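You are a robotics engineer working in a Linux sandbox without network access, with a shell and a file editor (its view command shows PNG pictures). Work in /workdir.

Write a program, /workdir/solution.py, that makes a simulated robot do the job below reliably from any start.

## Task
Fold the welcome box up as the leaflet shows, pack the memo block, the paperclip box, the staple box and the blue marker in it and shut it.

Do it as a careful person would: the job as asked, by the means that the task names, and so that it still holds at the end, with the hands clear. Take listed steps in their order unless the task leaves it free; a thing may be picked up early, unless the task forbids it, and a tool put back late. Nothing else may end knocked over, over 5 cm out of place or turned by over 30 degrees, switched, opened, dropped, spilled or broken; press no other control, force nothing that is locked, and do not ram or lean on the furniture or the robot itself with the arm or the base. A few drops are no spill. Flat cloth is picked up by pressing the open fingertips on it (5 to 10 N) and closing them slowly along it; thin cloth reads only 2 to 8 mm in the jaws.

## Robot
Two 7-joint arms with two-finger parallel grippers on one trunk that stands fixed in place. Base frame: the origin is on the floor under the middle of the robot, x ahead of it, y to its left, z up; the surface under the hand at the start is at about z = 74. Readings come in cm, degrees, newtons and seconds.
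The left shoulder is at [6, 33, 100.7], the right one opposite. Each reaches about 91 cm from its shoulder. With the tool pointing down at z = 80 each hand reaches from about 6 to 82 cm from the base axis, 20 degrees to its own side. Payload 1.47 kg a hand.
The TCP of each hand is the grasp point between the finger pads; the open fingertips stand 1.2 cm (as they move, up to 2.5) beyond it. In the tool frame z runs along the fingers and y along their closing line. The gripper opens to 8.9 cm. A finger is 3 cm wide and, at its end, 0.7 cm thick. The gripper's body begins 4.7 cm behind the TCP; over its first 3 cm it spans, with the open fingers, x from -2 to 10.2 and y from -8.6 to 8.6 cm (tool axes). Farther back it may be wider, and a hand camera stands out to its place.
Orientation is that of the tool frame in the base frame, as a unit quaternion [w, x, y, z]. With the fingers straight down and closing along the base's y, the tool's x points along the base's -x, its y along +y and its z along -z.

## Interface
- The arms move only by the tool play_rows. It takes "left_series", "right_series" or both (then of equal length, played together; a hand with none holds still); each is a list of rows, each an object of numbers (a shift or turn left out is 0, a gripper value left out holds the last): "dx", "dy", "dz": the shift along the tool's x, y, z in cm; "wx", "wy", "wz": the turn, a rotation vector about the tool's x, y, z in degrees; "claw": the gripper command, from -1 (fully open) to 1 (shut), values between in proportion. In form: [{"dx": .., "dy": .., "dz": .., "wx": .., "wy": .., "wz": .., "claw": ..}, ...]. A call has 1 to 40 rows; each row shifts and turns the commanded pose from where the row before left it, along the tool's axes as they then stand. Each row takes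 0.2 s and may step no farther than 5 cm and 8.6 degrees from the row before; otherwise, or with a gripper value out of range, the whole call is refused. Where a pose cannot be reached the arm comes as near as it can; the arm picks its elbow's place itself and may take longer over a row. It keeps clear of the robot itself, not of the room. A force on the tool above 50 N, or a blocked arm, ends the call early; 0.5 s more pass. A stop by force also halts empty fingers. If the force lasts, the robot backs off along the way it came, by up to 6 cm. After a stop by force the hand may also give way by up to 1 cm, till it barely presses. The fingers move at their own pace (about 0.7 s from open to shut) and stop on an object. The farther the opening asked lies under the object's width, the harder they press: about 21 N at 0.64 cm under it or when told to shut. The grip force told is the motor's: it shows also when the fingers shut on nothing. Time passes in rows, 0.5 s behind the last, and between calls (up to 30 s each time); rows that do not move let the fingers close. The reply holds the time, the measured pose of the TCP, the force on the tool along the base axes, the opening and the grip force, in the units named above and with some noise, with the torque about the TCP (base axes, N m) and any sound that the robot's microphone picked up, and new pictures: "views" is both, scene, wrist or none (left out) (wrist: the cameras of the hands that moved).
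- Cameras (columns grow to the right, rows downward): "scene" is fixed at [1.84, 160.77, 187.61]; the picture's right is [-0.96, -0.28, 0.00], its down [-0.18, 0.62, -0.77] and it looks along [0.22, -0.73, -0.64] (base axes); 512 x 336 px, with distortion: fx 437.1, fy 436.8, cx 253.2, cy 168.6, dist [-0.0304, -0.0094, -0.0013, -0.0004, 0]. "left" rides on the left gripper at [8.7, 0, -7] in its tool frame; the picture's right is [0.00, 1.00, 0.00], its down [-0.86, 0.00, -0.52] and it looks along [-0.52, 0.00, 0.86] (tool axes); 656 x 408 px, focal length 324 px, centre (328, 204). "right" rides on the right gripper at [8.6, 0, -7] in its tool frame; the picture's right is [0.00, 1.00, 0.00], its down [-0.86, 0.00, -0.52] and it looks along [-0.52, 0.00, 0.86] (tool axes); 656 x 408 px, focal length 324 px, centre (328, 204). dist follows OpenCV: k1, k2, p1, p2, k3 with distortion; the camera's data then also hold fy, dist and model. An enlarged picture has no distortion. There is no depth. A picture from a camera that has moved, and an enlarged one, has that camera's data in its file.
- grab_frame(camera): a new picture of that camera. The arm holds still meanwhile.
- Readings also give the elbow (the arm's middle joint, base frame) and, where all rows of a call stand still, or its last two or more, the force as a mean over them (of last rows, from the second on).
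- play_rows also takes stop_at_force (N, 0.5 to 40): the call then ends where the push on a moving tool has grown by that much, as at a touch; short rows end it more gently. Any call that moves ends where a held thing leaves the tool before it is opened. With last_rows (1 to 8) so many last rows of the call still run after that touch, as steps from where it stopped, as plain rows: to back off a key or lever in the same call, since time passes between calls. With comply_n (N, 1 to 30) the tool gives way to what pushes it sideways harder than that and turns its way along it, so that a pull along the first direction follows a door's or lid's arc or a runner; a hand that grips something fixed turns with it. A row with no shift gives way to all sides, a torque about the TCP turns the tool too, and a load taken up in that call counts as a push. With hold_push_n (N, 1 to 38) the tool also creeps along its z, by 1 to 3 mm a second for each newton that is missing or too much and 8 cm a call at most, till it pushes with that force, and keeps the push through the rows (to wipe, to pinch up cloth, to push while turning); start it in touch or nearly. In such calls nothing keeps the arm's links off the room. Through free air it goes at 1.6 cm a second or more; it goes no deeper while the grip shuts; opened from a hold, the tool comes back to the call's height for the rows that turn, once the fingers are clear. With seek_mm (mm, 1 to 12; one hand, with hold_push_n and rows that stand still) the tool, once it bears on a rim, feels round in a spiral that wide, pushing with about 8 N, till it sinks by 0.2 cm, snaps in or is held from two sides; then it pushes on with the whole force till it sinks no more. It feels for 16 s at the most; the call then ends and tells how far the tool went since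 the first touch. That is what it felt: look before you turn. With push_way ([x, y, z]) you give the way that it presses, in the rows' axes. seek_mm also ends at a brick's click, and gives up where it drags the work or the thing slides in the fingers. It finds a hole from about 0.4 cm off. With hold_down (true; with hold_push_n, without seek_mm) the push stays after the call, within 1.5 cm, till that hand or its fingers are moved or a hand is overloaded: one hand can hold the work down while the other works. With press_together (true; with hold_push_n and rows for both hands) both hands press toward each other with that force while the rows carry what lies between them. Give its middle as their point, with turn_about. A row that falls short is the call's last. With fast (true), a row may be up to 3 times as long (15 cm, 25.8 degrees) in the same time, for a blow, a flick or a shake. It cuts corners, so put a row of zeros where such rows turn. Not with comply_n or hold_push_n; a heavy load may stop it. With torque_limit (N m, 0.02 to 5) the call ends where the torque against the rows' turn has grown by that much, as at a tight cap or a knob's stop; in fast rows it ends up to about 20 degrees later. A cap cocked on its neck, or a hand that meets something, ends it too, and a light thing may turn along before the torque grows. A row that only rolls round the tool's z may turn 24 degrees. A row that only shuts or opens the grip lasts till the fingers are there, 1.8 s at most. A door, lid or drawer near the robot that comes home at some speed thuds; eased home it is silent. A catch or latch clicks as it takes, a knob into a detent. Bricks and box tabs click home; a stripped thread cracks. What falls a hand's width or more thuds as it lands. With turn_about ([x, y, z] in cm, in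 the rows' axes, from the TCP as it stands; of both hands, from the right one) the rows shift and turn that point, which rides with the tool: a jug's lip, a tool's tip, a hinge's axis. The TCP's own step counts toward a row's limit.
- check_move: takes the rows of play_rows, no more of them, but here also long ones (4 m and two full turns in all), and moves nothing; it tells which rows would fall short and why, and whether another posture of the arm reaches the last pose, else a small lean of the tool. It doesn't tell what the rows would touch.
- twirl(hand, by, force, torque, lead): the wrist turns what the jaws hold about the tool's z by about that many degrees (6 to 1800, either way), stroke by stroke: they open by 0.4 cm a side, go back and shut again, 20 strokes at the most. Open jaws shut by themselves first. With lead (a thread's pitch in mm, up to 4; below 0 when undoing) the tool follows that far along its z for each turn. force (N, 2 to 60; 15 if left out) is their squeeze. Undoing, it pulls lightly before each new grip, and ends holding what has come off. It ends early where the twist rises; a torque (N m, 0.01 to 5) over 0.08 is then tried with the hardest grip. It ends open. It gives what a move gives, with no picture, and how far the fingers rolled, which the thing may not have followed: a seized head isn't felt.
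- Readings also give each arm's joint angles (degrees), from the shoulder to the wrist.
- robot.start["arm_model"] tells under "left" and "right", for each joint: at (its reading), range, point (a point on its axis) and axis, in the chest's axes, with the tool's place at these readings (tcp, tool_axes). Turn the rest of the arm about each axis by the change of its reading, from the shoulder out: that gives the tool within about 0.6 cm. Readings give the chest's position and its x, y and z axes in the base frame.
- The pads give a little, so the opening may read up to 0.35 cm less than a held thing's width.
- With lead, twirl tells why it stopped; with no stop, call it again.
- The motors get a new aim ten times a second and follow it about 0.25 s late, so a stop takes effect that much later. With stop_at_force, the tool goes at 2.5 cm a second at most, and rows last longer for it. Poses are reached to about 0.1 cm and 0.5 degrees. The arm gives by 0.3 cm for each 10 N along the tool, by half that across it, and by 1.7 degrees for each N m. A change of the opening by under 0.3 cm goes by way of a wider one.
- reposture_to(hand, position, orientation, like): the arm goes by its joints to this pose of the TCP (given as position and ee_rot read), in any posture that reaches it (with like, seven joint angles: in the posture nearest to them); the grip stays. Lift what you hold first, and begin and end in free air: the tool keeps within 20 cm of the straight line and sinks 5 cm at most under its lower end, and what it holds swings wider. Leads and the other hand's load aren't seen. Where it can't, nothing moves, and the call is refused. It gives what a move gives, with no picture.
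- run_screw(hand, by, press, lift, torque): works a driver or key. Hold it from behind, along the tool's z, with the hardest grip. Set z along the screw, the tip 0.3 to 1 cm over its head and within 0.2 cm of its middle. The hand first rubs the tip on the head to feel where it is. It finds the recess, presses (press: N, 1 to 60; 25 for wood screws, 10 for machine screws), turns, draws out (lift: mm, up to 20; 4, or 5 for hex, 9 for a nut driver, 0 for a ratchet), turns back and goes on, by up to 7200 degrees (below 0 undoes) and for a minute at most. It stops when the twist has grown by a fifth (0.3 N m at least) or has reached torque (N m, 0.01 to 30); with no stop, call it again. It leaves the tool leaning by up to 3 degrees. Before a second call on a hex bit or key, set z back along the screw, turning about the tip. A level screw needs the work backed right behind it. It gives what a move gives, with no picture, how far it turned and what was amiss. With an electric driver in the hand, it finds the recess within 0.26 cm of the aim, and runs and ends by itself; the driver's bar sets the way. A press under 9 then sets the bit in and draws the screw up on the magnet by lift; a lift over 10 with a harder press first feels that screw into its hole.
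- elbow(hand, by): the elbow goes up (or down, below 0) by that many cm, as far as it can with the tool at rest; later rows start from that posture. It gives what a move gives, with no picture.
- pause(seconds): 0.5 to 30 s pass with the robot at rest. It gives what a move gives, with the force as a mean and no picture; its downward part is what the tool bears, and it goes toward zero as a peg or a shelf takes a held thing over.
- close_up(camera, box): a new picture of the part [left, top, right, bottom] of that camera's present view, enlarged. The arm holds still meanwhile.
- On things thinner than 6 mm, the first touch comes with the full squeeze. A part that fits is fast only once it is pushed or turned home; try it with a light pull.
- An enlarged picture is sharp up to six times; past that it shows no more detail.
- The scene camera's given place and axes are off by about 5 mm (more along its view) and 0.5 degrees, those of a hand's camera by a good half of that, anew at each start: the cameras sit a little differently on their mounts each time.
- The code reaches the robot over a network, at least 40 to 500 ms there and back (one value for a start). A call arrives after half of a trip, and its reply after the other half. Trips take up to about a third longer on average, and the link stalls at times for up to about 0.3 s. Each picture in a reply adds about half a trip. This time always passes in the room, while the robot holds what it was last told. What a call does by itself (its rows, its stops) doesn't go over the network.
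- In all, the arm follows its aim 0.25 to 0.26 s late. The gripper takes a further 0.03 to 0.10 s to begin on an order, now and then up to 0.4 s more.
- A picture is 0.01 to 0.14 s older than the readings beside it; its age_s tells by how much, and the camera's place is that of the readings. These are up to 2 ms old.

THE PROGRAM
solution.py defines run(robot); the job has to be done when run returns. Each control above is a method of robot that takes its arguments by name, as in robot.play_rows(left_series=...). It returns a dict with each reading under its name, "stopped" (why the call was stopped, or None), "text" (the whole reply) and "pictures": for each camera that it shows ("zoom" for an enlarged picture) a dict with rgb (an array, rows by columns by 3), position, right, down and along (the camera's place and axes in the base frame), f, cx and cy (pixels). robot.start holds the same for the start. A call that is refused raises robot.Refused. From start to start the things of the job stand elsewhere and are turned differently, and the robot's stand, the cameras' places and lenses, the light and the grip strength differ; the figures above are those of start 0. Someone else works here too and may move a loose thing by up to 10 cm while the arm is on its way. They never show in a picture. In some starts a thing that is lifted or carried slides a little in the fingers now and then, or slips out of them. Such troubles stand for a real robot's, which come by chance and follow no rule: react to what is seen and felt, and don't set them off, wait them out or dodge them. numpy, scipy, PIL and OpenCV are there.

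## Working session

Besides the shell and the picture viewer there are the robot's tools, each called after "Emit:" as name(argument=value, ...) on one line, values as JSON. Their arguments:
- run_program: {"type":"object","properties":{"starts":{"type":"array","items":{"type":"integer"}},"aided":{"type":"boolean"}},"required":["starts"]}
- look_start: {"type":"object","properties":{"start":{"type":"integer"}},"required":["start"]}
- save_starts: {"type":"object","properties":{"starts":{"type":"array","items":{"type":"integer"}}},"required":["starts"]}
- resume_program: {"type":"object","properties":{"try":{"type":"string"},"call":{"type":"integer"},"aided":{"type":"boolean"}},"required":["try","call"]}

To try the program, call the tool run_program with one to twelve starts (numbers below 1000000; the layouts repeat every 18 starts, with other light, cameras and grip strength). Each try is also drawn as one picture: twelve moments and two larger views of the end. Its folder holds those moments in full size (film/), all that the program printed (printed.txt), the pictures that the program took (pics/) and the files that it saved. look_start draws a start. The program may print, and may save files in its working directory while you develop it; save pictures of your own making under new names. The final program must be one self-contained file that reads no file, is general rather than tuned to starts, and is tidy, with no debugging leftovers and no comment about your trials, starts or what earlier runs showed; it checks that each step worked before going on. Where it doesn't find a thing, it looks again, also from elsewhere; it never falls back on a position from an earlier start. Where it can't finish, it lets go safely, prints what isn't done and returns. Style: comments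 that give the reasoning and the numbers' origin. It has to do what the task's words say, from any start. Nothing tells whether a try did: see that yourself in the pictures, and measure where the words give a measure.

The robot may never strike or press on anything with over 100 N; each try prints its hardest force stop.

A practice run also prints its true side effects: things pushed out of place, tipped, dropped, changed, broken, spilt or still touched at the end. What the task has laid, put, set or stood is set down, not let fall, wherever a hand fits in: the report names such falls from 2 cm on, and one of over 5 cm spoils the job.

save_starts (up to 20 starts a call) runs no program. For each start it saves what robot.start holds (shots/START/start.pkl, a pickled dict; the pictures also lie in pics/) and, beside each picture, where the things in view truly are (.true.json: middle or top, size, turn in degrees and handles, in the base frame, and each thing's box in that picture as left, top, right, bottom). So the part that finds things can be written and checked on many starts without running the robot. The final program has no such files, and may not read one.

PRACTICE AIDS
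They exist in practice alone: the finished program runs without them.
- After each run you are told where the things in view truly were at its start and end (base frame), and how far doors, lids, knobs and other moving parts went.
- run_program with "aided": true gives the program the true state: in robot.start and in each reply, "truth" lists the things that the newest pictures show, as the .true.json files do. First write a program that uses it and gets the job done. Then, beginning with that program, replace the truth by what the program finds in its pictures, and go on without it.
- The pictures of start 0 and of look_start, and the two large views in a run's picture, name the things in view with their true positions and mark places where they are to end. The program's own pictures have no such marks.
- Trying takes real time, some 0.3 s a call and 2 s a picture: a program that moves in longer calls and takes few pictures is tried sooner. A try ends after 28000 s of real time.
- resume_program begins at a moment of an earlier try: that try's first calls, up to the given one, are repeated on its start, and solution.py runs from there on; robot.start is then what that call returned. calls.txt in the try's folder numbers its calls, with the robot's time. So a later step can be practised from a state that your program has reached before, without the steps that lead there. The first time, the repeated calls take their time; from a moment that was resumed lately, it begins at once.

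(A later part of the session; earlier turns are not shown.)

Emit:
run_program(starts=[6])

```text
start 6: the program ran to its end; ended at 72 s after 46 calls; force stops 0; side effects: none; picture: runs/004_start6/film.png
truly, at the start (base frame, cm): welcome box middle [45.5, 6.1, 74.1], turned 15.0 degrees; memo block middle [51.8, -34.4, 75.3], turned -83.0 degrees; welcome box inside top [45.5, 6.2, 74.3], turned 15.0 degrees; paperclip box middle [54.1, -24.9, 75.4], turned -167.0 degrees; staple box middle [46.7, -26.6, 75.3], turned -174.0 degrees; blue marker middle [53.6, -43.0, 75.3], turned 102.0 degrees; blue marker cap middle [48.9, -43.9, 75.3], turned 102.0 degrees; welcome box front wall middle [48.6, -5.3, 74.1], turned to -0.0 degrees (shut 90.0, open 0.0); welcome box wall top middle [49.3, -8.0, 74.1], turned to -0.0 degrees (shut 90.0, open 0.0); welcome box inner wall middle [50.0, -10.8, 74.1], turned to -0.0 degrees (shut 90.0, open 0.0); welcome box left front ear middle [36.8, -8.4, 74.1], turned to -0.0 degrees (shut 90.0, open 0.0); welcome box left side middle [33.7, 2.9, 74.1], turned to 0.0 degrees (shut 90.0, open 0.0); welcome box right front ear middle [60.4, -2.1, 74.1], turned to -0.0 degrees (shut 90.0, open 0.0); stationery tray middle [51.7, -33.9, 74.7], turned -171.0 degrees; blue plug middle [58.3, -52.8, 74.6], turned 0.0 degrees; welcome box right side middle [57.3, 9.2, 74.1], turned to 0.0 degrees (shut 90.0, open 0.0)
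truly, at the end (base frame, cm): welcome box middle [45.5, 6.1, 74.1], turned 15.0 degrees; memo block middle [51.8, -34.4, 75.3], turned -83.0 degrees; welcome box inside top [45.5, 6.2, 74.3], turned 15.0 degrees; paperclip box middle [54.1, -24.9, 75.4], turned -167.0 degrees; staple box middle [46.7, -26.6, 75.3], turned -174.0 degrees; blue marker middle [53.6, -43.0, 75.3], turned 102.0 degrees; welcome box lid flap middle [36.9, 38.6, 74.1], turned to 0.0 degrees (shut 90.0, open 0.0); welcome box left lid wing middle [28.7, 25.7, 74.1], turned to 0.0 degrees (shut 90.0, open 0.0); welcome box lid middle [39.6, 28.2, 74.1], turned to 0.0 degrees (shut 90.0, open 0.0); welcome box right lid wing middle [50.4, 31.4, 74.1], turned to 0.0 degrees (shut 90.0, open 0.0); welcome box left back ear middle [30.8, 14.2, 74.1], turned to 0.0 degrees (shut 90.0, open 0.0); welcome box left front ear middle [36.8, -8.4, 74.1], turned to -0.0 degrees (shut 90.0, open 0.0); welcome box inner wall middle [50.0, -10.8, 74.1], turned to -0.0 degrees (shut 90.0, open 0.0); welcome box back wall middle [42.5, 17.4, 74.1], turned to -0.0 degrees (shut 90.0, open 0.0); welcome box wall top middle [49.3, -8.0, 74.1], turned to -0.0 degrees (shut 90.0, open 0.0); welcome box front wall middle [48.6, -5.3, 74.1], turned to -0.0 degrees (shut 90.0, open 0.0)
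truly, parts that move: welcome box front wall turns from 90 (shut) to 0 (open) degrees: -0 at the start, -0 to -0 on the way, -0 at the end; welcome box wall top turns from 90 (shut) to 0 (open) degrees: -0 at the start, -0 to -0 on the way, -0 at the end; welcome box inner wall turns from 90 (shut) to 0 (open) degrees: -0 at the start, -0 to -0 on the way, -0 at the end; welcome box left front ear turns from 90 (shut) to 0 (open) degrees: -0 at the start, -0 to -0 on the way, -0 at the end; welcome box left side turns from 90 (shut) to 0 (open) degrees: 0 at the start, 0 to 0 on the way, 0 at the end; welcome box right front ear turns from 90 (shut) to 0 (open) degrees: -0 at the start, -0 to -0 on the way, -0 at the end; welcome box right side turns from 90 (shut) to 0 (open) degrees: 0 at the start, 0 to 0 on the way, 0 at the end; welcome box back wall turns from 90 (shut) to 0 (open) degrees: -0 at the start, -0 to -0 on the way, -0 at the end
1 None
up.1 36.9 [24.25, 45.17, 75.14] [1.1, -2.1, 5.8] 8.91 None
up.1 38.3 [24.19, 45.17, 75.17] [-0.5, -0.7, 3.8] 8.91 None
up.1 39.7 [24.1, 45.13, 75.24] [-0.7, -0.2, 1.1] 8.86 None
up.1 41.0 [24.1, 45.12, 75.25] [1.0, -1.7, -0.3] 8.86 None
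up.1 42.4 [24.2, 45.17, 75.32] [0.1, 0.1, -0.5] 8.86 None
up 44.8 [24.2, 45.15, 77.79] [0.4, -0.1, 0.2] 0.0 None
touch closed 48.5 [24.22, 45.17, 76.43] [1.0, 0.4, 2.0] 0.0 stopped in row 16 (left hand): the force on the tool changed by as much as was asked; the commanded pose now lies on the row's line, as far along as the tool got
still 49.7 [24.13, 45.15, 76.46] [0.9, -0.4, 1.0] 0.0 None
hold 52.3 [24.14, 45.15, 76.45] [-5.3, -3.3, 14.3] 0.0 None
t: 52.3
left_position: [24.14, 45.15, 76.45]
left_ee_rot: [0.001, 0.708, -0.706, 0.0]
left_force: [-5.3, -3.3, 14.3]
left_mean force: [-4.6, -2.93, 15.25]
left_still pressing with: 15
left_ft_torque: [-0.06, 0.07, -0.01]
left_width: 0.0
left_grip_force: 22.8
left_joint angles: [-10.0, -23.7, -36.1, 177.8, -33.4, 25.6, -102.9]
left_elbow: [-2.3, 34.74, 129.09]
right_position: [39.96, -14.02, 103.98]
right_ee_rot: [0.001, 0.0, 1.0, 0.001]
right_force: [-0.6, 0.3, 0.4]
right_mean force: [0.04, 0.03, 0.02]
right_ft_torque: [0.01, 0.01, 0.0]
right_width: 0.02
right_grip_force: 22.6
right_joint angles: [-56.3, -50.8, 58.4, 119.4, 41.5, 92.5, 171.6]
right_elbow: [-2.21, -13.01, 121.42]
left joints allow a turn about the tool's z of: [90.0, -310.0]
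chest position: [-0.03, -0.01, 100.69]
chest axes: [[1.0, 0.0, 0.0002], [0.0, 1.0, 0.0003], [-0.0002, -0.0003, 1.0]]
pause 54.8 [24.14, 45.15, 76.45] [-3.8, -3.8, 13.9] 0.0 None
right 56.0 [24.14, 45.15, 76.45] [-4.2, -2.7, 13.5] 0.0 None
still 57.1 [24.14, 45.15, 76.45] [-4.5, -2.9, 14.1] 0.0 None
up 57.9 [24.11, 45.11, 77.99] [0.7, -0.1, 1.1] 0.0 None
x.1 59.1 [24.12, 45.12, 77.98] [-0.3, -0.3, -0.1] 0.0 None
x.1 60.3 [24.21, 44.99, 78.0] [1.2, -0.2, -0.7] 0.0 None
x.1 61.5 [24.16, 44.84, 78.09] [0.6, 0.2, 0.2] 0.0 None
x.1 62.6 [24.19, 44.76, 78.08] [-0.3, 0.5, -0.4] 0.0 None
x.1 63.8 [24.19, 44.69, 78.11] [0.6, -0.5, -0.7] 0.0 None
x.1 65.0 [24.15, 44.55, 78.11] [1.0, 0.3, 0.3] 0.0 None
x-.1 66.2 [24.24, 44.59, 78.08] [-0.7, -0.5, 0.6] 0.0 None
x-.1 67.3 [24.15, 44.73, 78.1] [-0.7, 1.0, 0.0] 0.0 None
x-.1 68.5 [24.12, 44.81, 78.09] [0.9, 1.7, 0.7] 0.0 None
x-.1 69.7 [24.18, 44.95, 78.08] [-0.6, 0.0, -0.4] 0.0 None
x-.1 70.9 [24.11, 45.03, 78.09] [0.0, -0.1, -0.1] 0.0 None
x-.1 72.1 [24.07, 45.19, 78.07] [-0.3, -0.3, -0.1] 0.0 None
```

```bash
cd /workdir; head -48 runs/004_start6/printed.txt | cut -c1-230; python3 - <<'E'
import pickle,cv2,numpy as np
log=pickle.load(open('runs/004_start6/log.pkl','rb'))
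I=[r['pictures']['left']['rgb'] for r in log if r.get('pictures')]
cv2.imwrite('v/a.png',np.vstack([np.hstack(I[:2]),np.hstack(I[2:4])])[:,:,::-1])
E
```

```text
right t 3.0 [39.95, -14.0, 104.02] err [-0.05  0.    0.02] F [0.0, -0.4, -0.3] w 8.88 [-34.7, -31.4, 50.9, 121.5, 24.0, 80.3, 97.6] None
left t 6.0 [39.96, 18.07, 96.07] err [-0.04  0.07  0.07] F [0.3, -0.3, -0.1] w 8.9 [18.5, -18.9, 4.8, 137.2, 1.8, 61.3, -67.6] None
left t 8.1 [40.12, 17.95, 101.01] err [ 0.12 -0.05  0.01] F [0.7, 1.0, 0.2] w 8.9 [25.9, -22.6, -30.0, 144.0, 51.7, 69.7, -117.0] None
[-0.0071 -0.4595 -0.8881] [ 40.35  19.45 111.93]
right t 10.5 [39.92, -13.99, 104.03] err [0.01 0.01 0.  ] F [0.5, 0.0, 0.6] w 0.02 [-34.7, -31.4, 50.8, 121.6, 24.1, 80.3, 97.6] None
right t 13.6 [40.0, -13.98, 103.97] err [ 0.08  0.01 -0.06] F [-0.6, -0.1, 0.4] w 0.02 [-56.4, -50.9, 58.5, 119.4, 41.5, 92.5, 171.7] None
left t 16.0 [40.1, 17.94, 100.0] err [ 0.1  -0.06  0.  ] F [-0.4, 0.2, 0.6] w 8.9 [18.7, -20.2, 4.4, 131.7, 1.7, 68.2, -67.4] None
left t 18.6 [29.84, 47.89, 89.94] err [-0.16 -0.11 -0.06] F [-0.7, 0.5, 0.3] w 8.9 [-2.8, -38.1, -28.8, 158.1, -20.4, 58.1, -105.3] None
left t 19.9 [24.12, 45.13, 78.03] err [0.12 0.13 0.03] F [-0.3, 0.0, 0.6] w 8.9 [-10.9, -30.4, -34.7, 177.7, -32.6, 32.5, -103.6] None
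touch open 22.7 [24.16, 45.13, 75.23] [-0.7, 0.6, 1.9] 8.9 stopped in row 11 (left hand): the force on the tool changed by as much as was asked; the commanded pose now lies on the row's line, as far along as the tool got
t: 22.7
left_position: [24.16, 45.13, 75.23]
left_ee_rot: [0.001, -0.705, 0.709, -0.001]
left_force: [-0.7, 0.6, 1.9]
left_ft_torque: [-0.03, -0.03, 0.04]
left_width: 8.9
left_grip_force: 0.6
left_joint angles: [-9.3, -18.4, -37.0, 177.9, -33.5, 20.1, -103.2]
left_elbow: [0.47, 35.33, 129.7]
right_position: [39.97, -14.0, 103.98]
right_ee_rot: [0.001, 0.0, 1.0, 0.001]
right_force: [0.5, 0.7, -0.2]
right_ft_torque: [-0.02, -0.01, 0.0]
right_width: 0.02
right_grip_force: 23.0
right_joint angles: [-56.3, -50.9, 58.4, 119.4, 41.5, 92.5, 171.6]
right_elbow: [-2.21, -13.01, 121.42]
left joints allow a turn about the tool's z of: [100.0, -310.0]
chest position: [-0.02, 0.02, 100.69]
chest axes: [[1.0, 0.0, 0.0001], [0.0, 1.0, 0.0], [-0.0001, 0.0, 1.0]]
stopped in row 11 (left hand): the force on the tool changed by as much as was asked; the commanded pose now lies on the row's line, as far along as the tool got
still 23.9 [24.17, 45.13, 75.24] [-0.8, 0.5, 0.9] 8.9 None
still 25.1 [24.17, 45.13, 75.24] [-0.3, -0.5, 0.9] 8.9 None
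down.1 26.5 [24.19, 45.14, 75.21] [-0.7, 0.3, 2.2] 8.9 None
down.1 27.8 [24.26, 45.14, 75.16] [-0.4, -1.3, 4.5] 8.91 None
down.1 29.2 [24.24, 45.16, 75.15] [1.2, -2.8, 6.0] 8.91 None
down.1 30.6 [24.28, 45.17, 75.11] [1.2, -3.9, 7.7] 8.91 None
still 31.8 [24.28, 45.17, 75.11] [0.6, -3.7, 8.4] 8.91 None
still 33.0 [24.28, 45.17, 75.11] [1.8, -3.4, 7.4] 8.91 None
pause 35.5 [24.28, 45.17, 75.11] [1.2, -3.4, 7.3] 8.91 None
up.1 36.9 [24.25, 45.17, 75.14] [1.1, -2.1, 5.8] 8.91 None
up.1 38.3 [24.19, 45.17, 75.17] [-0.5, -0.7, 3.8] 8.91 None
up.1 39.7 [24.1, 45.13, 75.24] [-0.7, -0.2, 1.1] 8.86 None
up.1 41.0 [24.1, 45.12, 75.25] [1.0, -1.7, -0.3] 8.86 None
up.1 42.4 [24.2, 45.17, 75.32] [0.1, 0.1, -0.5] 8.86 None
up 44.8 [24.2, 45.15, 77.79] [0.4, -0.1, 0.2] 0.0 None
touch closed 48.5 [24.22, 45.17, 76.43] [1.0, 0.4, 2.0] 0.0 stopped in row 16 (left hand): the force on the tool changed by as much as was asked; the commanded pose now lies on the row's line, as far along as the tool got
still 49.7 [24.13, 45.15, 76.46] [0.9, -0.4, 1.0] 0.0 None
```

View /workdir/v/a.png

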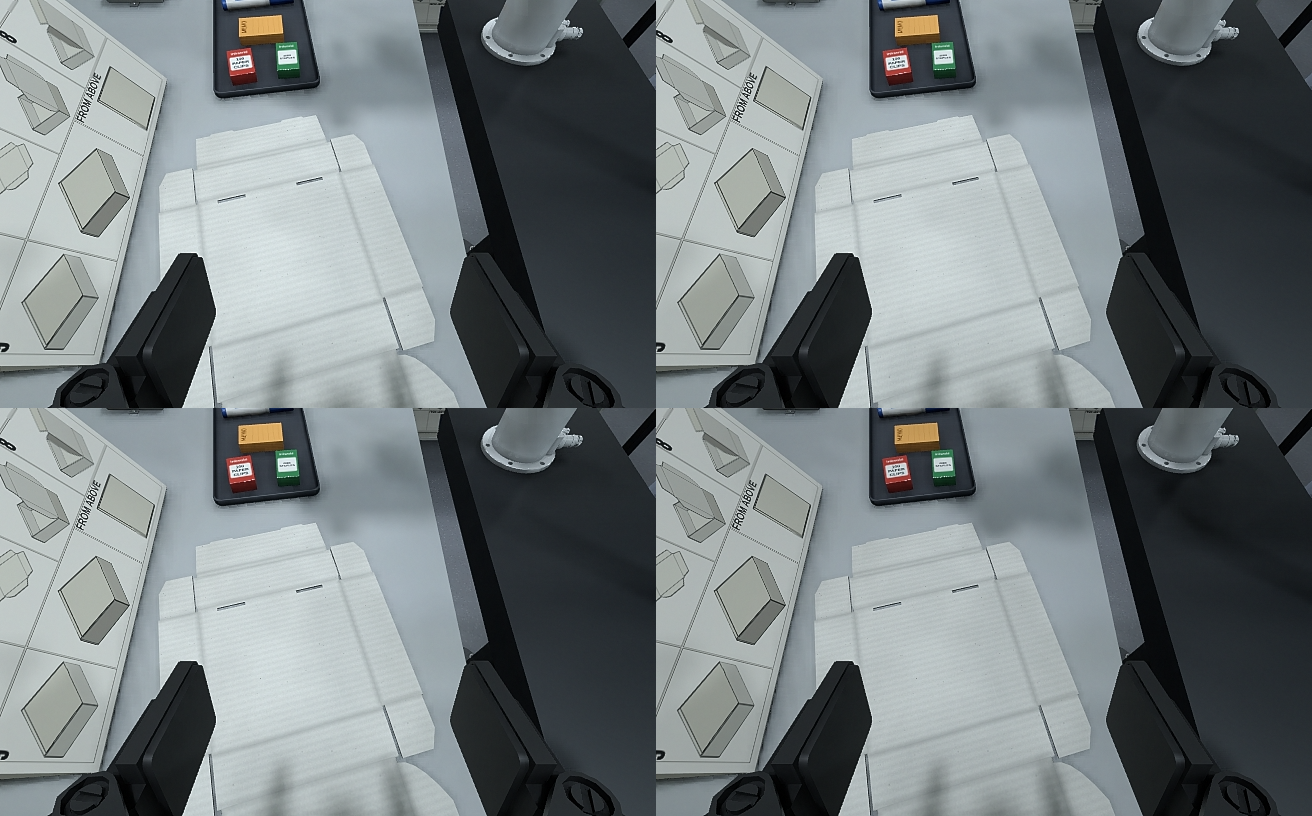

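```bash
mkdir -p /workdir/src; cd /workdir; cat > src/motion.py <<'E'
import re

import cv2
import numpy as np
from scipy.optimize import least_squares
from scipy.spatial.transform import Rotation

# ---------------------------------------------------------------- geometry helpers

DOWN = np.diag([-1.0, 1.0, -1.0])   # fingers down, camera on the side of -x
UP = np.array([0.0, 0.0, 1.0])


class Failed(Exception):
    """A step didn't work and can't be put right."""


def vec(*a):
    return np.array(a, float)


def unit(a):
    return np.asarray(a, float) / np.linalg.norm(a)


def rot(axis, degrees):
    return Rotation.from_rotvec(unit(axis) * np.radians(degrees)).as_matrix()


def rot_x(degrees):
    return rot((1, 0, 0), degrees)


def rot_y(degrees):
    return rot((0, 1, 0), degrees)


def rot_z(degrees):
    return rot((0, 0, 1), degrees)


def turn_between(R0, R1):
    """Rotation vector (degrees, in R0's axes) that takes R0 to R1."""
    return np.degrees(Rotation.from_matrix(R0.T @ R1).as_rotvec())


def turned(R, rotvec):
    return R @ Rotation.from_rotvec(np.radians(rotvec)).as_matrix()


def from_quat(q):
    return Rotation.from_quat([q[1], q[2], q[3], q[0]]).as_matrix()


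def to_quat(R):
    x, y, z, w = Rotation.from_matrix(R).as_quat()
    return [float(w), float(x), float(y), float(z)]


def sin(degrees):
    return np.sin(np.radians(degrees))


def cos(degrees):
    return np.cos(np.radians(degrees))


def wrap(degrees):
    return (degrees + 180.0) % 360.0 - 180.0


# ---------------------------------------------------------------- the arms

OPEN = 8.9


def tip_reach(width):
    """How far the fingertips stand beyond the TCP at this opening.

    Each finger rides on a 5.5 cm crank; touching the table gives 1.24 cm open and 2.46 cm shut.
    """
    return np.sqrt(5.5 ** 2 - (width / 2 - 0.9) ** 2) - 2.965


def claw_for(width):
    return float(np.clip(1.0 - 2.0 * width / OPEN, -1.0, 1.0))


class Arm:
    """One arm: its kinematics, and the pose that it was last told (rows are relative to that)."""

    def __init__(self, name, start):
        self.name = name
        model = start["arm_model"][name]
        chest, axes = np.array(start["chest position"]), np.array(start["chest axes"]).T
        self.at = np.array(model["at"])
        self.limits = np.array(model["range"])
        self.points = chest + np.array(model["point"]) @ axes.T
        self.axes = np.array([unit(axes @ a) for a in model["axis"]])
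        self.tcp0 = chest + axes @ model["tcp"]
        self.R0 = Rotation.from_matrix(axes @ np.array(model["tool_axes"]).T).as_matrix()
        self.shoulder = self.points[0]
        self.read(start)
        self.p, self.R, self.opening = self.pos.copy(), self.ori.copy(), OPEN

    def read(self, reply):
        n = self.name
        self.pos, self.ori = np.array(reply[n + "_position"]), from_quat(reply[n + "_ee_rot"])
        self.force = np.array(reply.get(n + "_mean force", reply[n + "_force"]))
        self.width = reply[n + "_width"]
        self.joints = np.array(reply[n + "_joint angles"])

    def forward(self, q):
        """TCP, tool axes, and a point and the axis of each joint, at joint angles q."""
        R, t = np.eye(3), np.zeros(3)
        points, axes = [], []
        turns = Rotation.from_rotvec(self.axes * np.radians(q - self.at)[:, None]).as_matrix()
        for point, axis, turn in zip(self.points, self.axes, turns):
            points.append(R @ point + t)
            axes.append(R @ axis)
            t = t + R @ (point - turn @ point)
            R = R @ turn
        return R @ self.tcp0 + t, R @ self.R0, np.array(points), np.array(axes)

    def solve(self, p, R, seed):
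        """Joint angles for a pose, drawn toward the seed, and the miss that is left (cm)."""
        q = np.array(seed, float)
        lo, hi = self.limits[:, 0] + 4, self.limits[:, 1] - 4
        for i in range(60):
            tcp, ori, points, axes = self.forward(q)
            # 20 cm of position error weigh as much as one radian.
            miss = np.r_[(p - tcp) / 20, Rotation.from_matrix(R @ ori.T).as_rotvec()]
            if i > 12 and np.linalg.norm(miss) < 1e-3:
                break
            J = np.vstack([np.cross(axes, tcp - points).T / 20, axes.T])
            inverse = J.T @ np.linalg.inv(J @ J.T + 1e-3 * np.eye(6))
            step = inverse @ miss
            if i < 12:
                step += (np.eye(7) - inverse @ J) @ np.radians(seed - q) * 0.3
            q = np.clip(q + np.degrees(step) / max(1.0, np.abs(step).max() / 0.4), lo, hi)
        return q, 20 * np.linalg.norm(miss)

    def posture(self, p, R):
        """An elbow-up posture for a pose, with the wrist roll as far from its stops as it can be."""
        side = 1 if self.name == "left" else -1
        wrist = p - 24.7 * R[:, 2] - self.shoulder
        bearing = np.degrees(np.arctan2(wrist[1], wrist[0]))
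        yaw = np.degrees(np.arctan2(-R[0, 1], R[1, 1]))
        best = None
        for shift in (0, 120, -120):
            roll = np.clip(wrap(side * (yaw - bearing - 180) + shift), -150, 150)
            seed = vec(-side * bearing, 5, 0, 115, 0, 60, roll)
            q, miss = self.solve(p, R, seed)
            cost = 100 * miss + np.abs(q - seed)[[0, 2, 4]].sum() + 3 * max(0, abs(q[6]) - 140)
            if best is None or cost < best[0]:
                best = cost, q, miss
            if miss < 0.05 and cost < 80:
                break
        return best[1], best[2]


class Hands:
    """Moves both arms along paths given in the base frame."""

    def __init__(self, robot):
        self.robot = robot
        self.left, self.right = Arm("left", robot.start), Arm("right", robot.start)
        self.reply = robot.start

    def take(self, reply):
        self.reply = reply
        self.left.read(reply)
        self.right.read(reply)
        return reply

    @staticmethod
    def steps(arm, path, step, turn):
        """Cut a path of (TCP, axes[, opening]) into poses one row apart."""
        poses, p0, R0, w0 = [], arm.p, arm.R, arm.opening
        for p1, R1, *rest in path:
            w1 = rest[0] if rest else w0
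            rotvec = turn_between(R0, R1)
            n = int(max(1, np.ceil(np.linalg.norm(p1 - p0) / step - 1e-6), np.ceil(np.linalg.norm(rotvec) / turn - 1e-6)))
            for s in np.arange(1, n + 1) / n:
                poses.append((p0 + (p1 - p0) * s, turned(R0, rotvec * s), w0 + (w1 - w0) * s))
            p0, R0, w0 = p1, R1, w1
        return poses

    @staticmethod
    def rows(arm, poses):
        rows, p0, R0, w0 = [], arm.p, arm.R, arm.opening
        for p, R, w in poses:
            row = dict(zip(("dx", "dy", "dz", "wx", "wy", "wz"), map(float, np.r_[R0.T @ (p - p0), turn_between(R0, R)])))
            if w != w0:
                row["claw"] = claw_for(w)
            rows.append(row)
            p0, R0, w0 = p, R, w
        return rows

    def play(self, paths, step=4.0, turn=8.0, **options):
        """Play {arm: path} together. Returns why it was stopped, or None."""
        poses = {arm: self.steps(arm, path, step, turn) for arm, path in paths.items()}
        count = max(map(len, poses.values()))
        for series in poses.values():
            series += [series[-1]] * (count - len(series))
        for first in range(0, count, 40):
            part = {arm: series[first:first + 40] for arm, series in poses.items()}
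            reply = self.take(self.robot.play_rows(
                **{arm.name + "_series": self.rows(arm, series) for arm, series in part.items()}, **options))
            for arm, series in part.items():
                if reply["stopped"]:
                    self.after_stop(arm, series, reply["stopped"])
                else:
                    arm.p, arm.R, arm.opening = series[-1]
            if reply["stopped"]:
                return reply["stopped"]
        return None

    @staticmethod
    def after_stop(arm, series, why):
        """After a stop the commanded pose lies on the stopped row's line, as far as the tool got."""
        row = re.search(r"row (\d+)", why)
        series = [(arm.p, arm.R, arm.opening)] + series
        last = min(int(row.group(1)), len(series) - 1) if row else len(series) - 1
        best = None
        for (p0, R0, _), (p1, R1, w1) in zip(series[:last], series[1:last + 1]):
            s = np.clip((arm.pos - p0) @ (p1 - p0) / max((p1 - p0) @ (p1 - p0), 1e-9), 0, 1)
            p = p0 + s * (p1 - p0)
            if best is None or np.linalg.norm(p - arm.pos) <= best[0]:
                best = np.linalg.norm(p - arm.pos), p, turned(R0, s * turn_between(R0, R1)), w1
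        off, arm.p, arm.R, arm.opening = best
        if off > 0.5 or np.linalg.norm(turn_between(arm.R, arm.ori)) > 2:
            arm.p, arm.R = arm.pos.copy(), arm.ori.copy()

    def move(self, arm, *path, **options):
        return self.play({arm: path}, **options)

    def shift(self, arm, by, **options):
        return self.move(arm, (arm.p + by, arm.R), **options)

    def grip(self, arm, opening):
        return self.move(arm, (arm.p, arm.R, opening), (arm.p, arm.R))

    def rest(self, seconds=0.5):
        return self.take(self.robot.pause(seconds=seconds))

    def swing(self, arm, p, R):
        """Go to a pose in free air by the joints, which also sets the elbow and unwinds the wrist."""
        q, miss = arm.posture(p, R)
        self.take(self.robot.reposture_to(hand=arm.name, position=[float(a) for a in p], orientation=to_quat(R),
                                          like=[float(a) for a in q]))
        arm.p, arm.R = np.array(p, float), R
E
cat > src/dev.py <<'E'

# ---- dev only
import pickle
class Spy:
    def __init__(s,robot):
        s._r=robot; s.start=robot.start; s.Refused=robot.Refused; s.log=[]; s.n=0; s.tag=''; s.truth={}
        s._see(robot.start)
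    def _see(s,r):
        for t in r.get('truth') or []: s.truth[t['name'].replace('welcome box ','')]=t
    def __getattr__(s,name):
        f=getattr(s._r,name)
        def g(**kw):
            r=f(**kw); s.n+=1; s._see(r)
            s.log.append(dict(n=s.n,name=name,tag=s.tag,kw=kw,r=r))
            return r
        return g
    def save(s): pickle.dump(s.log,open('log.pkl','wb'))
def angles(spy,r=None):
    r=r or spy.log[-1]['r']
    sh=lambda n:''.join(w[0] for w in n.replace('welcome box ','').split()).upper()
    return ' '.join(f"{sh(t['name'])}={t['now']:.0f}" for t in r.get('truth') or [] if 'now' in t and abs(t['now'])>0.5)+''.join(f" box{t['centre']},{t['yaw']},{t['tilt']}" for t in r.get('truth') or [] if t['name']=='welcome box')
E
cat > mk.sh <<'E'
#!/bin/bash
cd /workdir; cat "$@" > solution.py; python3 -c "import ast;ast.parse(open('/workdir/solution.py').read())"
E
chmod +x mk.sh
cat > src/e1.py <<'E'
def run(robot):
    robot=Spy(robot); h=Hands(robot); L,Rr=h.left,h.right
    try:
        t=robot.truth['welcome box']; B=rot_z(t['yaw']); c=vec(*t['centre'][:2],74)
        W=lambda *a:c+B@vec(*a)
        def rep(tag,a=L): print(robot.n,tag,np.round(B.T@(a.pos-c),2),np.round(B.T@a.force,1),a.width,angles(robot),(h.reply['stopped'] or '')[:20])
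        # gripper pictures
        h.swing(Rr,vec(38,-12,100),rot_z(90)@DOWN); print(Rr.joints)
        h.swing(L,vec(38,22,106),rot_z(270)@DOWN); print(L.joints)
        h.move(L,(vec(38,14,102),rot_x(-58.8)@rot_z(270)@DOWN),views='wrist'); print(L.joints)
        for w in (6,3,0):
            h.grip(Rr,w); print(w,Rr.width); robot.grab_frame(camera='left')
        h.move(Rr,(Rr.p,rot_z(180)@DOWN)); robot.grab_frame(camera='left')
        h.move(Rr,(Rr.p,rot_z(90)@DOWN,OPEN))
        h.move(L,(vec(38,22,106),rot_z(270)@DOWN))
        Rh=B@rot_z(90)@DOWN
        h.move(Rr,(W(0,-11.7,10),Rh),(W(0,-11.7,2.2),Rh))
        h.shift(Rr,vec(0,0,-1.5),stop_at_force=3); rep('hold',Rr)
        h.shift(Rr,vec(0,0,-0.6)); h.rest(); rep('hold',Rr)
        Rl=B@rot_y(-6)@rot_z(270)@DOWN
        s=np.sign((B.T@Rl)[0,1])
        off=Rl@vec(0,-s*OPEN/2,tip_reach(OPEN))
        T=lambda u,z:(W(u,4,z)-off,Rl)
        h.move(L,T(-16,8),T(-16,1)); 
        h.shift(L,vec(0,0,-2),stop_at_force=2); rep('table'); z0=(L.p+off)[2]-74; print(z0, L.joints)
        h.move(L,T(-16,z0+0.05))
        h.move(L,T(-14,z0+0.05),stop_at_force=3,views='both'); rep('edge'); u0=(B.T@(L.p+off-c))[0]; print(u0)
        h.move(L,T(u0+0.15,z0+0.05)); h.rest(); rep('press')
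        for a in (3,6,10,15,20,30):
            h.move(L,T(u0+0.15+5.1*(1-cos(a)),z0+0.05+5.1*sin(a)),views='wrist'); rep(a); h.rest(); rep('   ')
        for a in (30,60,90,110,130,150):
            h.move(L,T(-9.65-5.1*cos(a)-0.15,max(0.5,3.0*sin(a))),step=1,views='wrist'); rep(a); h.rest(); rep('   ')
            h.move(L,T(-16,1.5),step=2,views='wrist'); rep('  back')
        h.rest(5); h.shift(L,vec(0,0,0),views='wrist'); rep('5s')
        h.rest(30); h.shift(L,vec(0,0,0),views='wrist'); rep('35s')
    finally: robot.save()
E
./mk.sh src/motion.py src/dev.py src/e1.py; python3 - <<'E'
import sys,pickle,time; sys.path.insert(0,'/workdir/src')
from motion import *
s=pickle.load(open('/workdir/shots/6/start.pkl','rb'))
for n in ('left','right'):
    a=Arm(n,s)
    for yaw in (0,90,180,270):
        t=time.time();q,m=a.posture(vec(40,10,80),rot_z(yaw)@DOWN);print(n,yaw,q.round(),round(m,3),round(time.time()-t,3))
print(tip_reach(8.9),tip_reach(0),tip_reach(1.8))
E
```

```text
left 0 [  34.    6.    0.  141.   -0.   33. -146.] 0.0 0.003
left 90 [ 34.   6.   0. 141.  -0.  33. -56.] 0.0 0.002
left 180 [ 34.   6.   0. 141.  -0.  33.  34.] 0.0 0.003
left 270 [ 34.   6.   0. 141.  -0.  33. 124.] 0.0 0.002
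right 0 [  52.   27.   -0.  109.    0.   43. -128.] 0.0 0.002
right 90 [ 52.  27.  -0. 109.   0.  43. 142.] 0.0 0.002
right 180 [ 52.  27.  -0. 109.   0.  43.  52.] 0.0 0.002
right 270 [ 52.  27.  -0. 109.   0.  43. -38.] 0.0 0.003
1.2358927622589935 2.4608639865002147 2.535
```

Emit:
run_program(starts=[6], aided=true)

```text
start 6: the program ran to its end; ended at 113 s after 57 calls; force stops 0; side effects: pack front is still touched; picture: runs/005_start6/film.png
truly, at the start (base frame, cm): welcome box middle [45.5, 6.1, 74.1], turned 15.0 degrees; memo block middle [51.8, -34.4, 75.3], turned -83.0 degrees; welcome box inside top [45.5, 6.2, 74.3], turned 15.0 degrees; paperclip box middle [54.1, -24.9, 75.4], turned -167.0 degrees; staple box middle [46.7, -26.6, 75.3], turned -174.0 degrees; blue marker middle [53.6, -43.0, 75.3], turned 102.0 degrees; blue marker cap middle [48.9, -43.9, 75.3], turned 102.0 degrees; welcome box front wall middle [48.6, -5.3, 74.1], turned to -0.0 degrees (shut 90.0, open 0.0); welcome box wall top middle [49.3, -8.0, 74.1], turned to -0.0 degrees (shut 90.0, open 0.0); welcome box inner wall middle [50.0, -10.8, 74.1], turned to -0.0 degrees (shut 90.0, open 0.0); welcome box left front ear middle [36.8, -8.4, 74.1], turned to -0.0 degrees (shut 90.0, open 0.0); welcome box left side middle [33.7, 2.9, 74.1], turned to 0.0 degrees (shut 90.0, open 0.0); welcome box right front ear middle [60.4, -2.1, 74.1], turned to -0.0 degrees (shut 90.0, open 0.0); stationery tray middle [51.7, -33.9, 74.7], turned -171.0 degrees; blue plug middle [58.3, -52.8, 74.6], turned 0.0 degrees; welcome box right side middle [57.3, 9.2, 74.1], turned to 0.0 degrees (shut 90.0, open 0.0)
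truly, at the end (base frame, cm): welcome box middle [45.7, 6.2, 74.1], turned 15.0 degrees; memo block middle [51.8, -34.4, 75.3], turned -83.0 degrees; welcome box inside top [45.7, 6.4, 74.3], turned 15.0 degrees; paperclip box middle [54.1, -24.9, 75.4], turned -167.0 degrees; staple box middle [46.7, -26.6, 75.3], turned -174.0 degrees; blue marker middle [53.6, -43.0, 75.3], turned 102.0 degrees; welcome box front wall middle [48.8, -5.1, 74.1], turned to -0.0 degrees (shut 90.0, open 0.0); welcome box wall top middle [49.5, -7.9, 74.2], turned to 0.1 degrees (shut 90.0, open 0.0); welcome box left side middle [33.9, 3.0, 74.1], turned to 0.0 degrees (shut 90.0, open 0.0); welcome box inner wall middle [50.2, -10.6, 74.2], turned to -0.0 degrees (shut 90.0, open 0.0); welcome box left back ear middle [30.9, 14.3, 74.1], turned to 0.0 degrees (shut 90.0, open 0.0); welcome box left front ear middle [37.0, -8.3, 74.2], turned to 0.0 degrees (shut 90.0, open 0.0); welcome box right front ear middle [60.5, -1.9, 74.1], turned to 0.0 degrees (shut 90.0, open 0.0); welcome box back wall middle [42.6, 17.6, 74.1], turned to -0.0 degrees (shut 90.0, open 0.0); welcome box right side middle [57.5, 9.4, 74.1], turned to -0.0 degrees (shut 90.0, open 0.0); welcome box left lid wing middle [28.8, 25.8, 74.1], turned to 0.0 degrees (shut 90.0, open 0.0)
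truly, parts that move: welcome box front wall turns from 90 (shut) to 0 (open) degrees: -0 at the start, -0 to -0 on the way, -0 at the end; welcome box wall top turns from 90 (shut) to 0 (open) degrees: -0 at the start, -0 to 0.1 on the way, 0.1 at the end; welcome box inner wall turns from 90 (shut) to 0 (open) degrees: -0 at the start, -0 to -0 on the way, -0 at the end; welcome box left front ear turns from 90 (shut) to 0 (open) degrees: -0 at the start, -0 to -0 on the way, 0 at the end; welcome box left side turns from 90 (shut) to 0 (open) degrees: 0 at the start, 0 to 0 on the way, 0 at the end; welcome box right front ear turns from 90 (shut) to 0 (open) degrees: -0 at the start, -0 to -0 on the way, 0 at the end; welcome box right side turns from 90 (shut) to 0 (open) degrees: 0 at the start, 0 to 0 on the way, -0 at the end; welcome box back wall turns from 90 (shut) to 0 (open) degrees: -0 at the start, -0 to -0 on the way, -0 at the end
box[45.7, 6.2, 74.1],15.0,0 
25     [-10.95   4.08   1.95] [-0.1 -0.1  0.2] 8.9  box[45.7, 6.2, 74.1],15.0,0 
26 6 [-10.82   4.08   2.23] [-0.3  0.6  0.3] 8.9  box[45.7, 6.2, 74.1],15.0,0 
27     [-10.82   4.07   2.23] [ 0.4 -0.  -0. ] 8.9  box[45.7, 6.2, 74.1],15.0,0 
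28 10 [-10.83   4.09   2.61] [-0.5  0.7 -0.8] 8.9  box[45.7, 6.2, 74.1],15.0,0 
29     [-10.83   4.07   2.61] [ 0.   0.  -0.1] 8.9  box[45.7, 6.2, 74.1],15.0,0 
30 15 [-10.71   4.1    2.99] [-0.1  0.7  0.1] 8.9  box[45.7, 6.2, 74.1],15.0,0 
31     [-10.74   4.1    2.97] [ 0.   0.  -0.1] 8.9  box[45.7, 6.2, 74.1],15.0,0 
32 20 [-10.62   4.03   3.44] [-0.6  1.  -0.8] 8.9  box[45.7, 6.2, 74.1],15.0,0 
33     [-10.62   4.04   3.43] [ 0.1 -0.   0.3] 8.9  box[45.7, 6.2, 74.1],15.0,0 
34 30 [-10.27   4.01   4.3 ] [ 0.6 -0.6 -0.7] 8.9  box[45.7, 6.2, 74.1],15.0,0 
35     [-10.27   4.01   4.28] [-0.   0.   0.2] 8.9  box[45.7, 6.2, 74.1],15.0,0 
36 30 [-9.84  3.97  3.07] [ 0.  -0.7 -1. ] 8.9  box[45.7, 6.2, 74.1],15.0,0 
37     [-9.8  4.   3.1] [ 0.1 -0.1  0.1] 8.9  box[45.7, 6.2, 74.1],15.0,0 
38   back [-11.51   4.08   3.17] [ 0.6  1.  -0.6] 8.9  box[45.7, 6.2, 74.1],15.0,0 
39 60 [-7.92  4.11  4.28] [-0.1  0.  -0.4] 8.9  box[45.7, 6.2, 74.1],15.0,0 
40     [-7.95  4.12  4.27] [-0.3  0.3  0. ] 8.9  box[45.7, 6.2, 74.1],15.0,0 
41   back [-11.5    3.97   3.16] [0.1 0.1 0. ] 8.9  box[45.7, 6.2, 74.1],15.0,0 
42 90 [-5.47  4.01  4.6 ] [0.1 0.5 0.5] 8.9  box[45.7, 6.2, 74.1],15.0,0 
43     [-5.49  4.01  4.59] [-0.2  0.1 -0.1] 8.9  box[45.7, 6.2, 74.1],15.0,0 
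44   back [-11.61   3.97   3.05] [ 0.6 -0.4 -0.9] 8.9  box[45.7, 6.2, 74.1],15.0,0 
45 110 [-3.7   4.05  4.4 ] [ 1.2 -0.   0.4] 8.9  box[45.7, 6.2, 74.1],15.0,0 
46     [-3.72  4.04  4.4 ] [ 0.2 -0.   0.1] 8.9  box[45.7, 6.2, 74.1],15.0,0 
47   back [-11.75   3.97   3.15] [-0.3 -0.   0.8] 8.9  box[45.7, 6.2, 74.1],15.0,0 
48 130 [-2.16  4.12  3.8 ] [ 0.1 -0.2  0.6] 8.9  box[45.7, 6.2, 74.1],15.0,0 
49     [-2.17  4.13  3.81] [0.  0.3 0. ] 8.9  box[45.7, 6.2, 74.1],15.0,0 
50   back [-11.74   3.99   3.01] [ 0.3  0.5 -0.1] 8.9  box[45.7, 6.2, 74.1],15.0,0 
51 150 [-0.89  4.08  3.08] [-0.2 -0.4  0.7] 8.9  box[45.7, 6.2, 74.1],15.0,0 
52     [-0.95  4.07  3.08] [-0.3  0.2  0.1] 8.9  box[45.7, 6.2, 74.1],15.0,0 
53   back [-11.74   4.06   3.08] [-0.4 -0.4  0. ] 8.9  box[45.7, 6.2, 74.1],15.0,0 
55 5s [-11.74   4.07   3.08] [ 0.1 -0.1 -0.1] 8.9  box[45.7, 6.2, 74.1],15.0,0 
57 35s [-11.74   4.07   3.08] [-0.1  0.1 -0. ] 8.9  box[45.7, 6.2, 74.1],15.0,0
```

```bash
cd /workdir; head -16 runs/005_start6/printed.txt | cut -c1-150; cat > show.py <<'E'
import sys,glob,cv2,numpy as np,re
# show.py run cam cols n1 n2 ... (picture file indices) ; 'last'
run=sorted(glob.glob(f'/workdir/runs/{int(sys.argv[1]):03d}_*'))[0]
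cols=int(sys.argv[2]); fs=[]
for a in sys.argv[3:]:
    if a[0]=='f': fs+=sorted(glob.glob(f'{run}/film/{int(a[1:]):02d}_*.png'))
    else:
        m=re.match(r'(\d+)(.*)',a); fs+=sorted(glob.glob(f'{run}/pics/{int(m.group(1)):03d}_{m.group(2)}*.png'))
I=[]
for f in fs:
    im=cv2.resize(cv2.imread(f),(656,408)); im=(255*(im/255.)**0.75).astype('u1')
    cv2.putText(im,f.split('/')[-1][:-4],(5,20),0,0.7,(0,255,255),2); I.append(im)
while len(I)%cols: I.append(I[0]*0)
g=np.vstack([np.hstack(I[i:i+cols]) for i in range(0,len(I),cols)])
if g.shape[1]>1400: g=cv2.resize(g,None,fx=1400/g.shape[1],fy=1400/g.shape[1],interpolation=cv2.INTER_AREA)
cv2.imwrite('/workdir/v/a.png',g)
E
ls runs/005_start6/pics | grep png | head -14| tr '\n' ' '; python3 show.py 5 2 1 4 5 6
```

```text
[ 31.  -17.8   2.1 129.6   0.8  68.3 122.7]
[ 1.890e+01 -2.740e+01  1.000e-01  1.275e+02  0.000e+00  8.000e+01
  1.091e+02]
[ 32.9 -30.3 -28.2 149.1  52.3  61.5  69.3]
6 6.02
3 3.0
0 0.02
15 hold [ -0.17 -11.93   1.54] [0.5 0.2 1. ] 8.89  box[45.6, 6.1, 74.2],15.0,0 stopped in row 1 (ri
17 hold [  0.   -11.82   1.49] [-3.1 -2.1  9.6] 8.91  box[45.7, 6.2, 74.2],15.0,0 
19 table [-11.68   4.17   1.74] [-0.5  0.2 -0.2] 8.9  box[45.7, 6.2, 74.2],15.0,0 stopped in row 1 (le
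0.045725926065188105 [ 19.4   8.4  23.3 150.3 -24.6  20.6 170.3]
21 edge [-11.17   4.16   1.75] [-0.4  0.  -0.1] 8.9  box[45.7, 6.2, 74.2],15.0,0 stopped in row 1 (le
-15.469510500271657
23 press [-10.94   4.08   1.74] [0.1 0.3 0. ] 8.9  box[45.7, 6.2, 74.1],15.0,0 
24 3 [-10.94   4.07   1.97] [-0.2  0.9 -0.7] 8.9  box[45.7, 6.2, 74.1],15.0,0 
25     [-10.95   4.08   1.95] [-0.1 -0.1  0.2] 8.9  box[45.7, 6.2, 74.1],15.0,0 
000_left.png 000_right.png 000_scene.png 004_left.png 006_left.png 008_left.png 011_left.png 013_left.png 026_left.png 026_scene.png 029_left.png 031_left.png 034_left.png 036_left.png 
```

View /workdir/v/a.png

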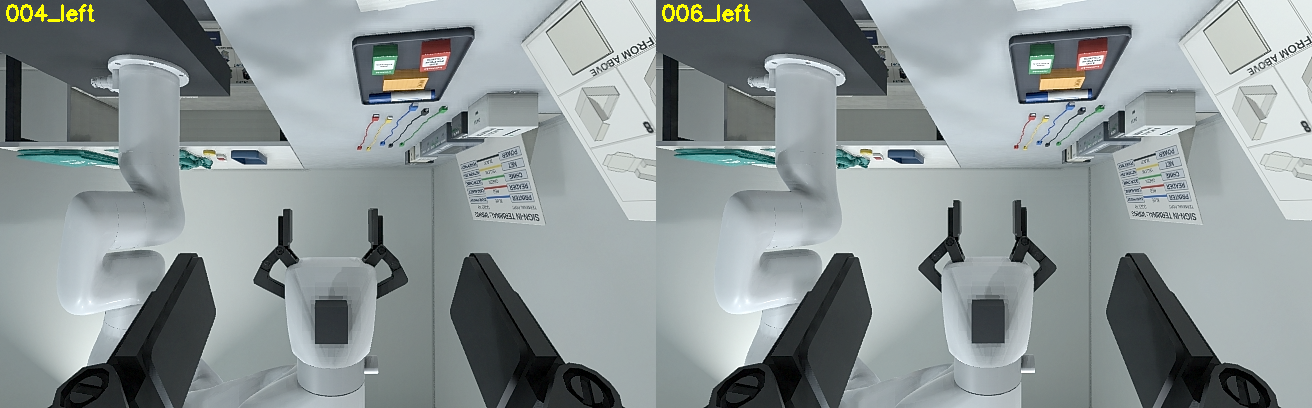

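```bash
cd /workdir; python3 show.py 5 2 26 11 13; python3 - <<'E'
import pickle
log=pickle.load(open('runs/005_start6/log.pkl','rb'))
for l in log[17:22]: print(l['n'],l['kw'],l['r']['t'],l['r']['left_position'],l['r']['left_force'],l['r']['stopped'])
E
```

```text
18 {'left_series': [{'dx': -2.1522002619626477, 'dy': -0.6914357800333586, 'dz': 3.1865322751521745, 'wx': -0.8522398341532519, 'wy': 0.1121995027097438, 'wz': -2.1408940474997493}, {'dx': -2.1302078007132255, 'dy': -0.8187434578711511, 'dz': 3.1711056781606217, 'wx': -0.8522398341532517, 'wy': 0.11219950270974373, 'wz': -2.1408940474997493}, {'dx': -2.1034473151134194, 'dy': -0.9448970095153894, 'dz': 3.1538415274138223, 'wx': -0.8522398341532517, 'wy': 0.11219950270974385, 'wz': -2.1408940474997493}, {'dx': -2.0719621853830046, 'dy': -1.0696919331166383, 'dz': 3.1347678090501367, 'wx': -0.8522398341532514, 'wy': 0.11219950270974387, 'wz': -2.1408940474997498}, {'dx': -2.0358034506498996, 'dy': -1.1929259292363172, 'dz': 3.113915442616668, 'wx': -0.8522398341532528, 'wy': 0.11219950270974358, 'wz': -2.1408940474997498}, {'dx': -1.9950297262129066, 'dy': -1.3143992287851725, 'dz': 3.091318230946891, 'wx': -0.8522398341532498, 'wy': 0.11219950270974373, 'wz': -2.1408940474997475}, {'dx': -1.9497071085231092, 'dy': -1.4339149168600167, 'dz': 3.067012805364484, 'wx': -0.8522398341532532, 'wy': 0.1121995027097438, 'wz': -2.1408940474997475}, {'dx': -1.6392317325346354e-17, 'dy': -0.3658496214367873, 'dz': 3.4808266337889564, 'wx': 1.648854403473081e-15, 'wy': 2.789039668958682e-17, 'wz': -1.5818793704681612e-15}, {'dx': -8.123493465390366e-17, 'dy': -0.3658496214367871, 'dz': 3.480826633788956, 'wx': 0.0, 'wy': 0.0, 'wz': 0.0}]} 31.0 [32.99, 7.15, 76.85] [0.6, -0.1, -0.4] None
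19 {'left_series': [{'dx': -4.6419962659373524e-17, 'dy': -0.20905692653530694, 'dz': 1.9890437907365464, 'wx': 0.0, 'wy': 0.0, 'wz': 0.0}], 'stop_at_force': 2} 32.4 [33.14, 7.11, 75.74] [-0.5, 0.1, -0.2] stopped in row 1 (left hand): the force on the tool changed by as much as was asked; the commanded pose now lies on the row's line, as far along as the tool got
20 {'left_series': [{'dx': 1.160499066484272e-18, 'dy': 0.005226423163382376, 'dz': -0.04972609476841083, 'wx': 0.0, 'wy': 0.0, 'wz': 0.0}]} 33.1 [33.13, 7.12, 75.75] [0.3, -0.2, 0.3] None
21 {'left_series': [{'dx': -1.994968207447383e-16, 'dy': 1.9890437907365486, 'dz': 0.2090569265353072, 'wx': 0.0, 'wy': 0.0, 'wz': 0.0}], 'stop_at_force': 3, 'views': 'both'} 34.3 [33.63, 7.23, 75.75] [-0.4, -0.1, -0.1] stopped in row 1 (left hand): the force on the tool changed by as much as was asked; the commanded pose now lies on the row's line, as far along as the tool got
22 {'left_series': [{'dx': 7.088311694761758e-16, 'dy': 0.14917828430523933, 'dz': 0.01567926949014785, 'wx': 0.0, 'wy': 0.0, 'wz': 0.0}]} 35.2 [33.89, 7.23, 75.74] [0.5, -0.2, 1.0] None
```

View /workdir/v/a.png

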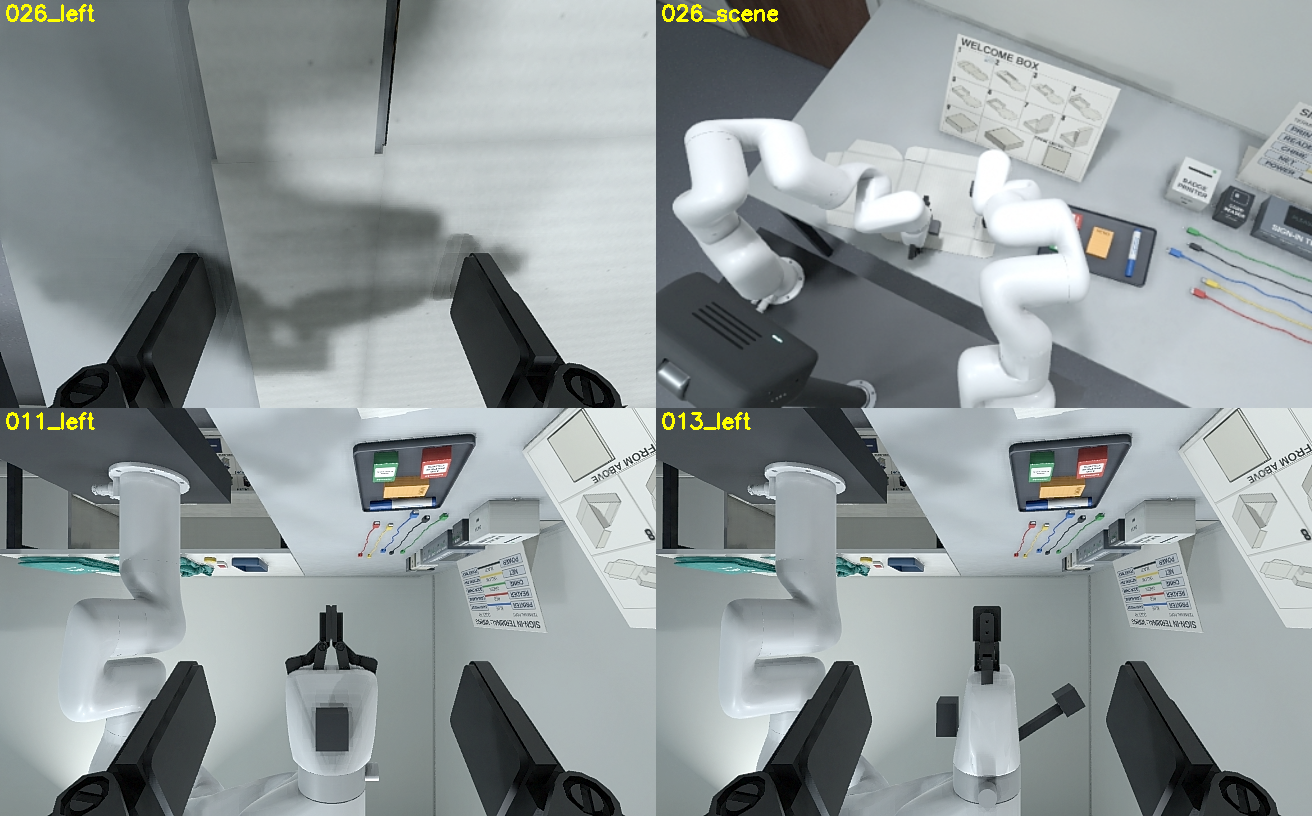

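```bash
cd /workdir; cat >> src/dev.py <<'E'
_out=open('out.txt','w')
def P(*a): print(*a,file=_out,flush=True)
np.set_printoptions(suppress=True,precision=2,linewidth=200)
E
cat > src/e1.py <<'E'
def run(robot):
    robot=Spy(robot); h=Hands(robot); L,Rr=h.left,h.right
    try:
        t=robot.truth['welcome box']; B=rot_z(t['yaw']); c=vec(*t['centre'][:2],74)
        W=lambda *a:c+B@vec(*a)
        def rep(tag,a=L): P(robot.n,tag,np.round(B.T@(a.pos+off-c),2),np.round(B.T@a.force,1),angles(robot),(h.reply['stopped'] or '')[:20])
        Rl=B@rot_y(-6)@rot_z(270)@DOWN
        s=np.sign((B.T@Rl)[0,1])
        off=Rl@vec(0,-s*OPEN/2,tip_reach(OPEN))
        h.swing(Rr,vec(38,-12,100),rot_z(90)@DOWN)
        h.swing(L,vec(38,22,100),rot_z(270)@DOWN)
        Rh=B@rot_z(90)@DOWN
        h.move(Rr,(W(0,-11.7,10),Rh),(W(0,-11.7,2.2),Rh))
        h.shift(Rr,vec(0,0,-1.5),stop_at_force=3); rep('hold',Rr)
        h.shift(Rr,vec(0,0,-0.8)); h.rest(); rep('hold',Rr)
        T=lambda u,z:(W(u,2,z)-off,Rl)
        h.move(L,T(-16,8),T(-16,1)); 
        h.shift(L,vec(0,0,-2),stop_at_force=2); rep('table'); z0=(L.p+off)[2]-74
        h.move(L,T(-16,z0+0.05))
        for u in (-15,-14.7,-14.5,-14.3):
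            h.move(L,T(u,z0+0.05),views='wrist'); rep(u); h.rest(); rep('   ')
        u0=-14.3
        for a in (3,6,10,15,20,30):
            h.move(L,T(u0+5.1*(1-cos(a)),z0+0.05+5.1*sin(a)),views='wrist'); rep(a); h.rest(); rep('   ')
        for a in (30,60,90,110,130,150):
            h.move(L,T(-9.65-5.1*cos(a)-0.15,max(0.5,3.0*sin(a))),step=1,views='wrist'); rep(a); h.rest(); rep('   ')
            h.move(L,T(-16,1.0),step=2,views='wrist'); rep('  back')
        h.rest(5); h.shift(L,vec(0,0,0),views='wrist'); rep('5s')
        h.rest(30); h.shift(L,vec(0,0,0),views='wrist'); rep('35s')
    finally: robot.save()
E
./mk.sh src/motion.py src/dev.py src/e1.py
```

```text
(no output)
```

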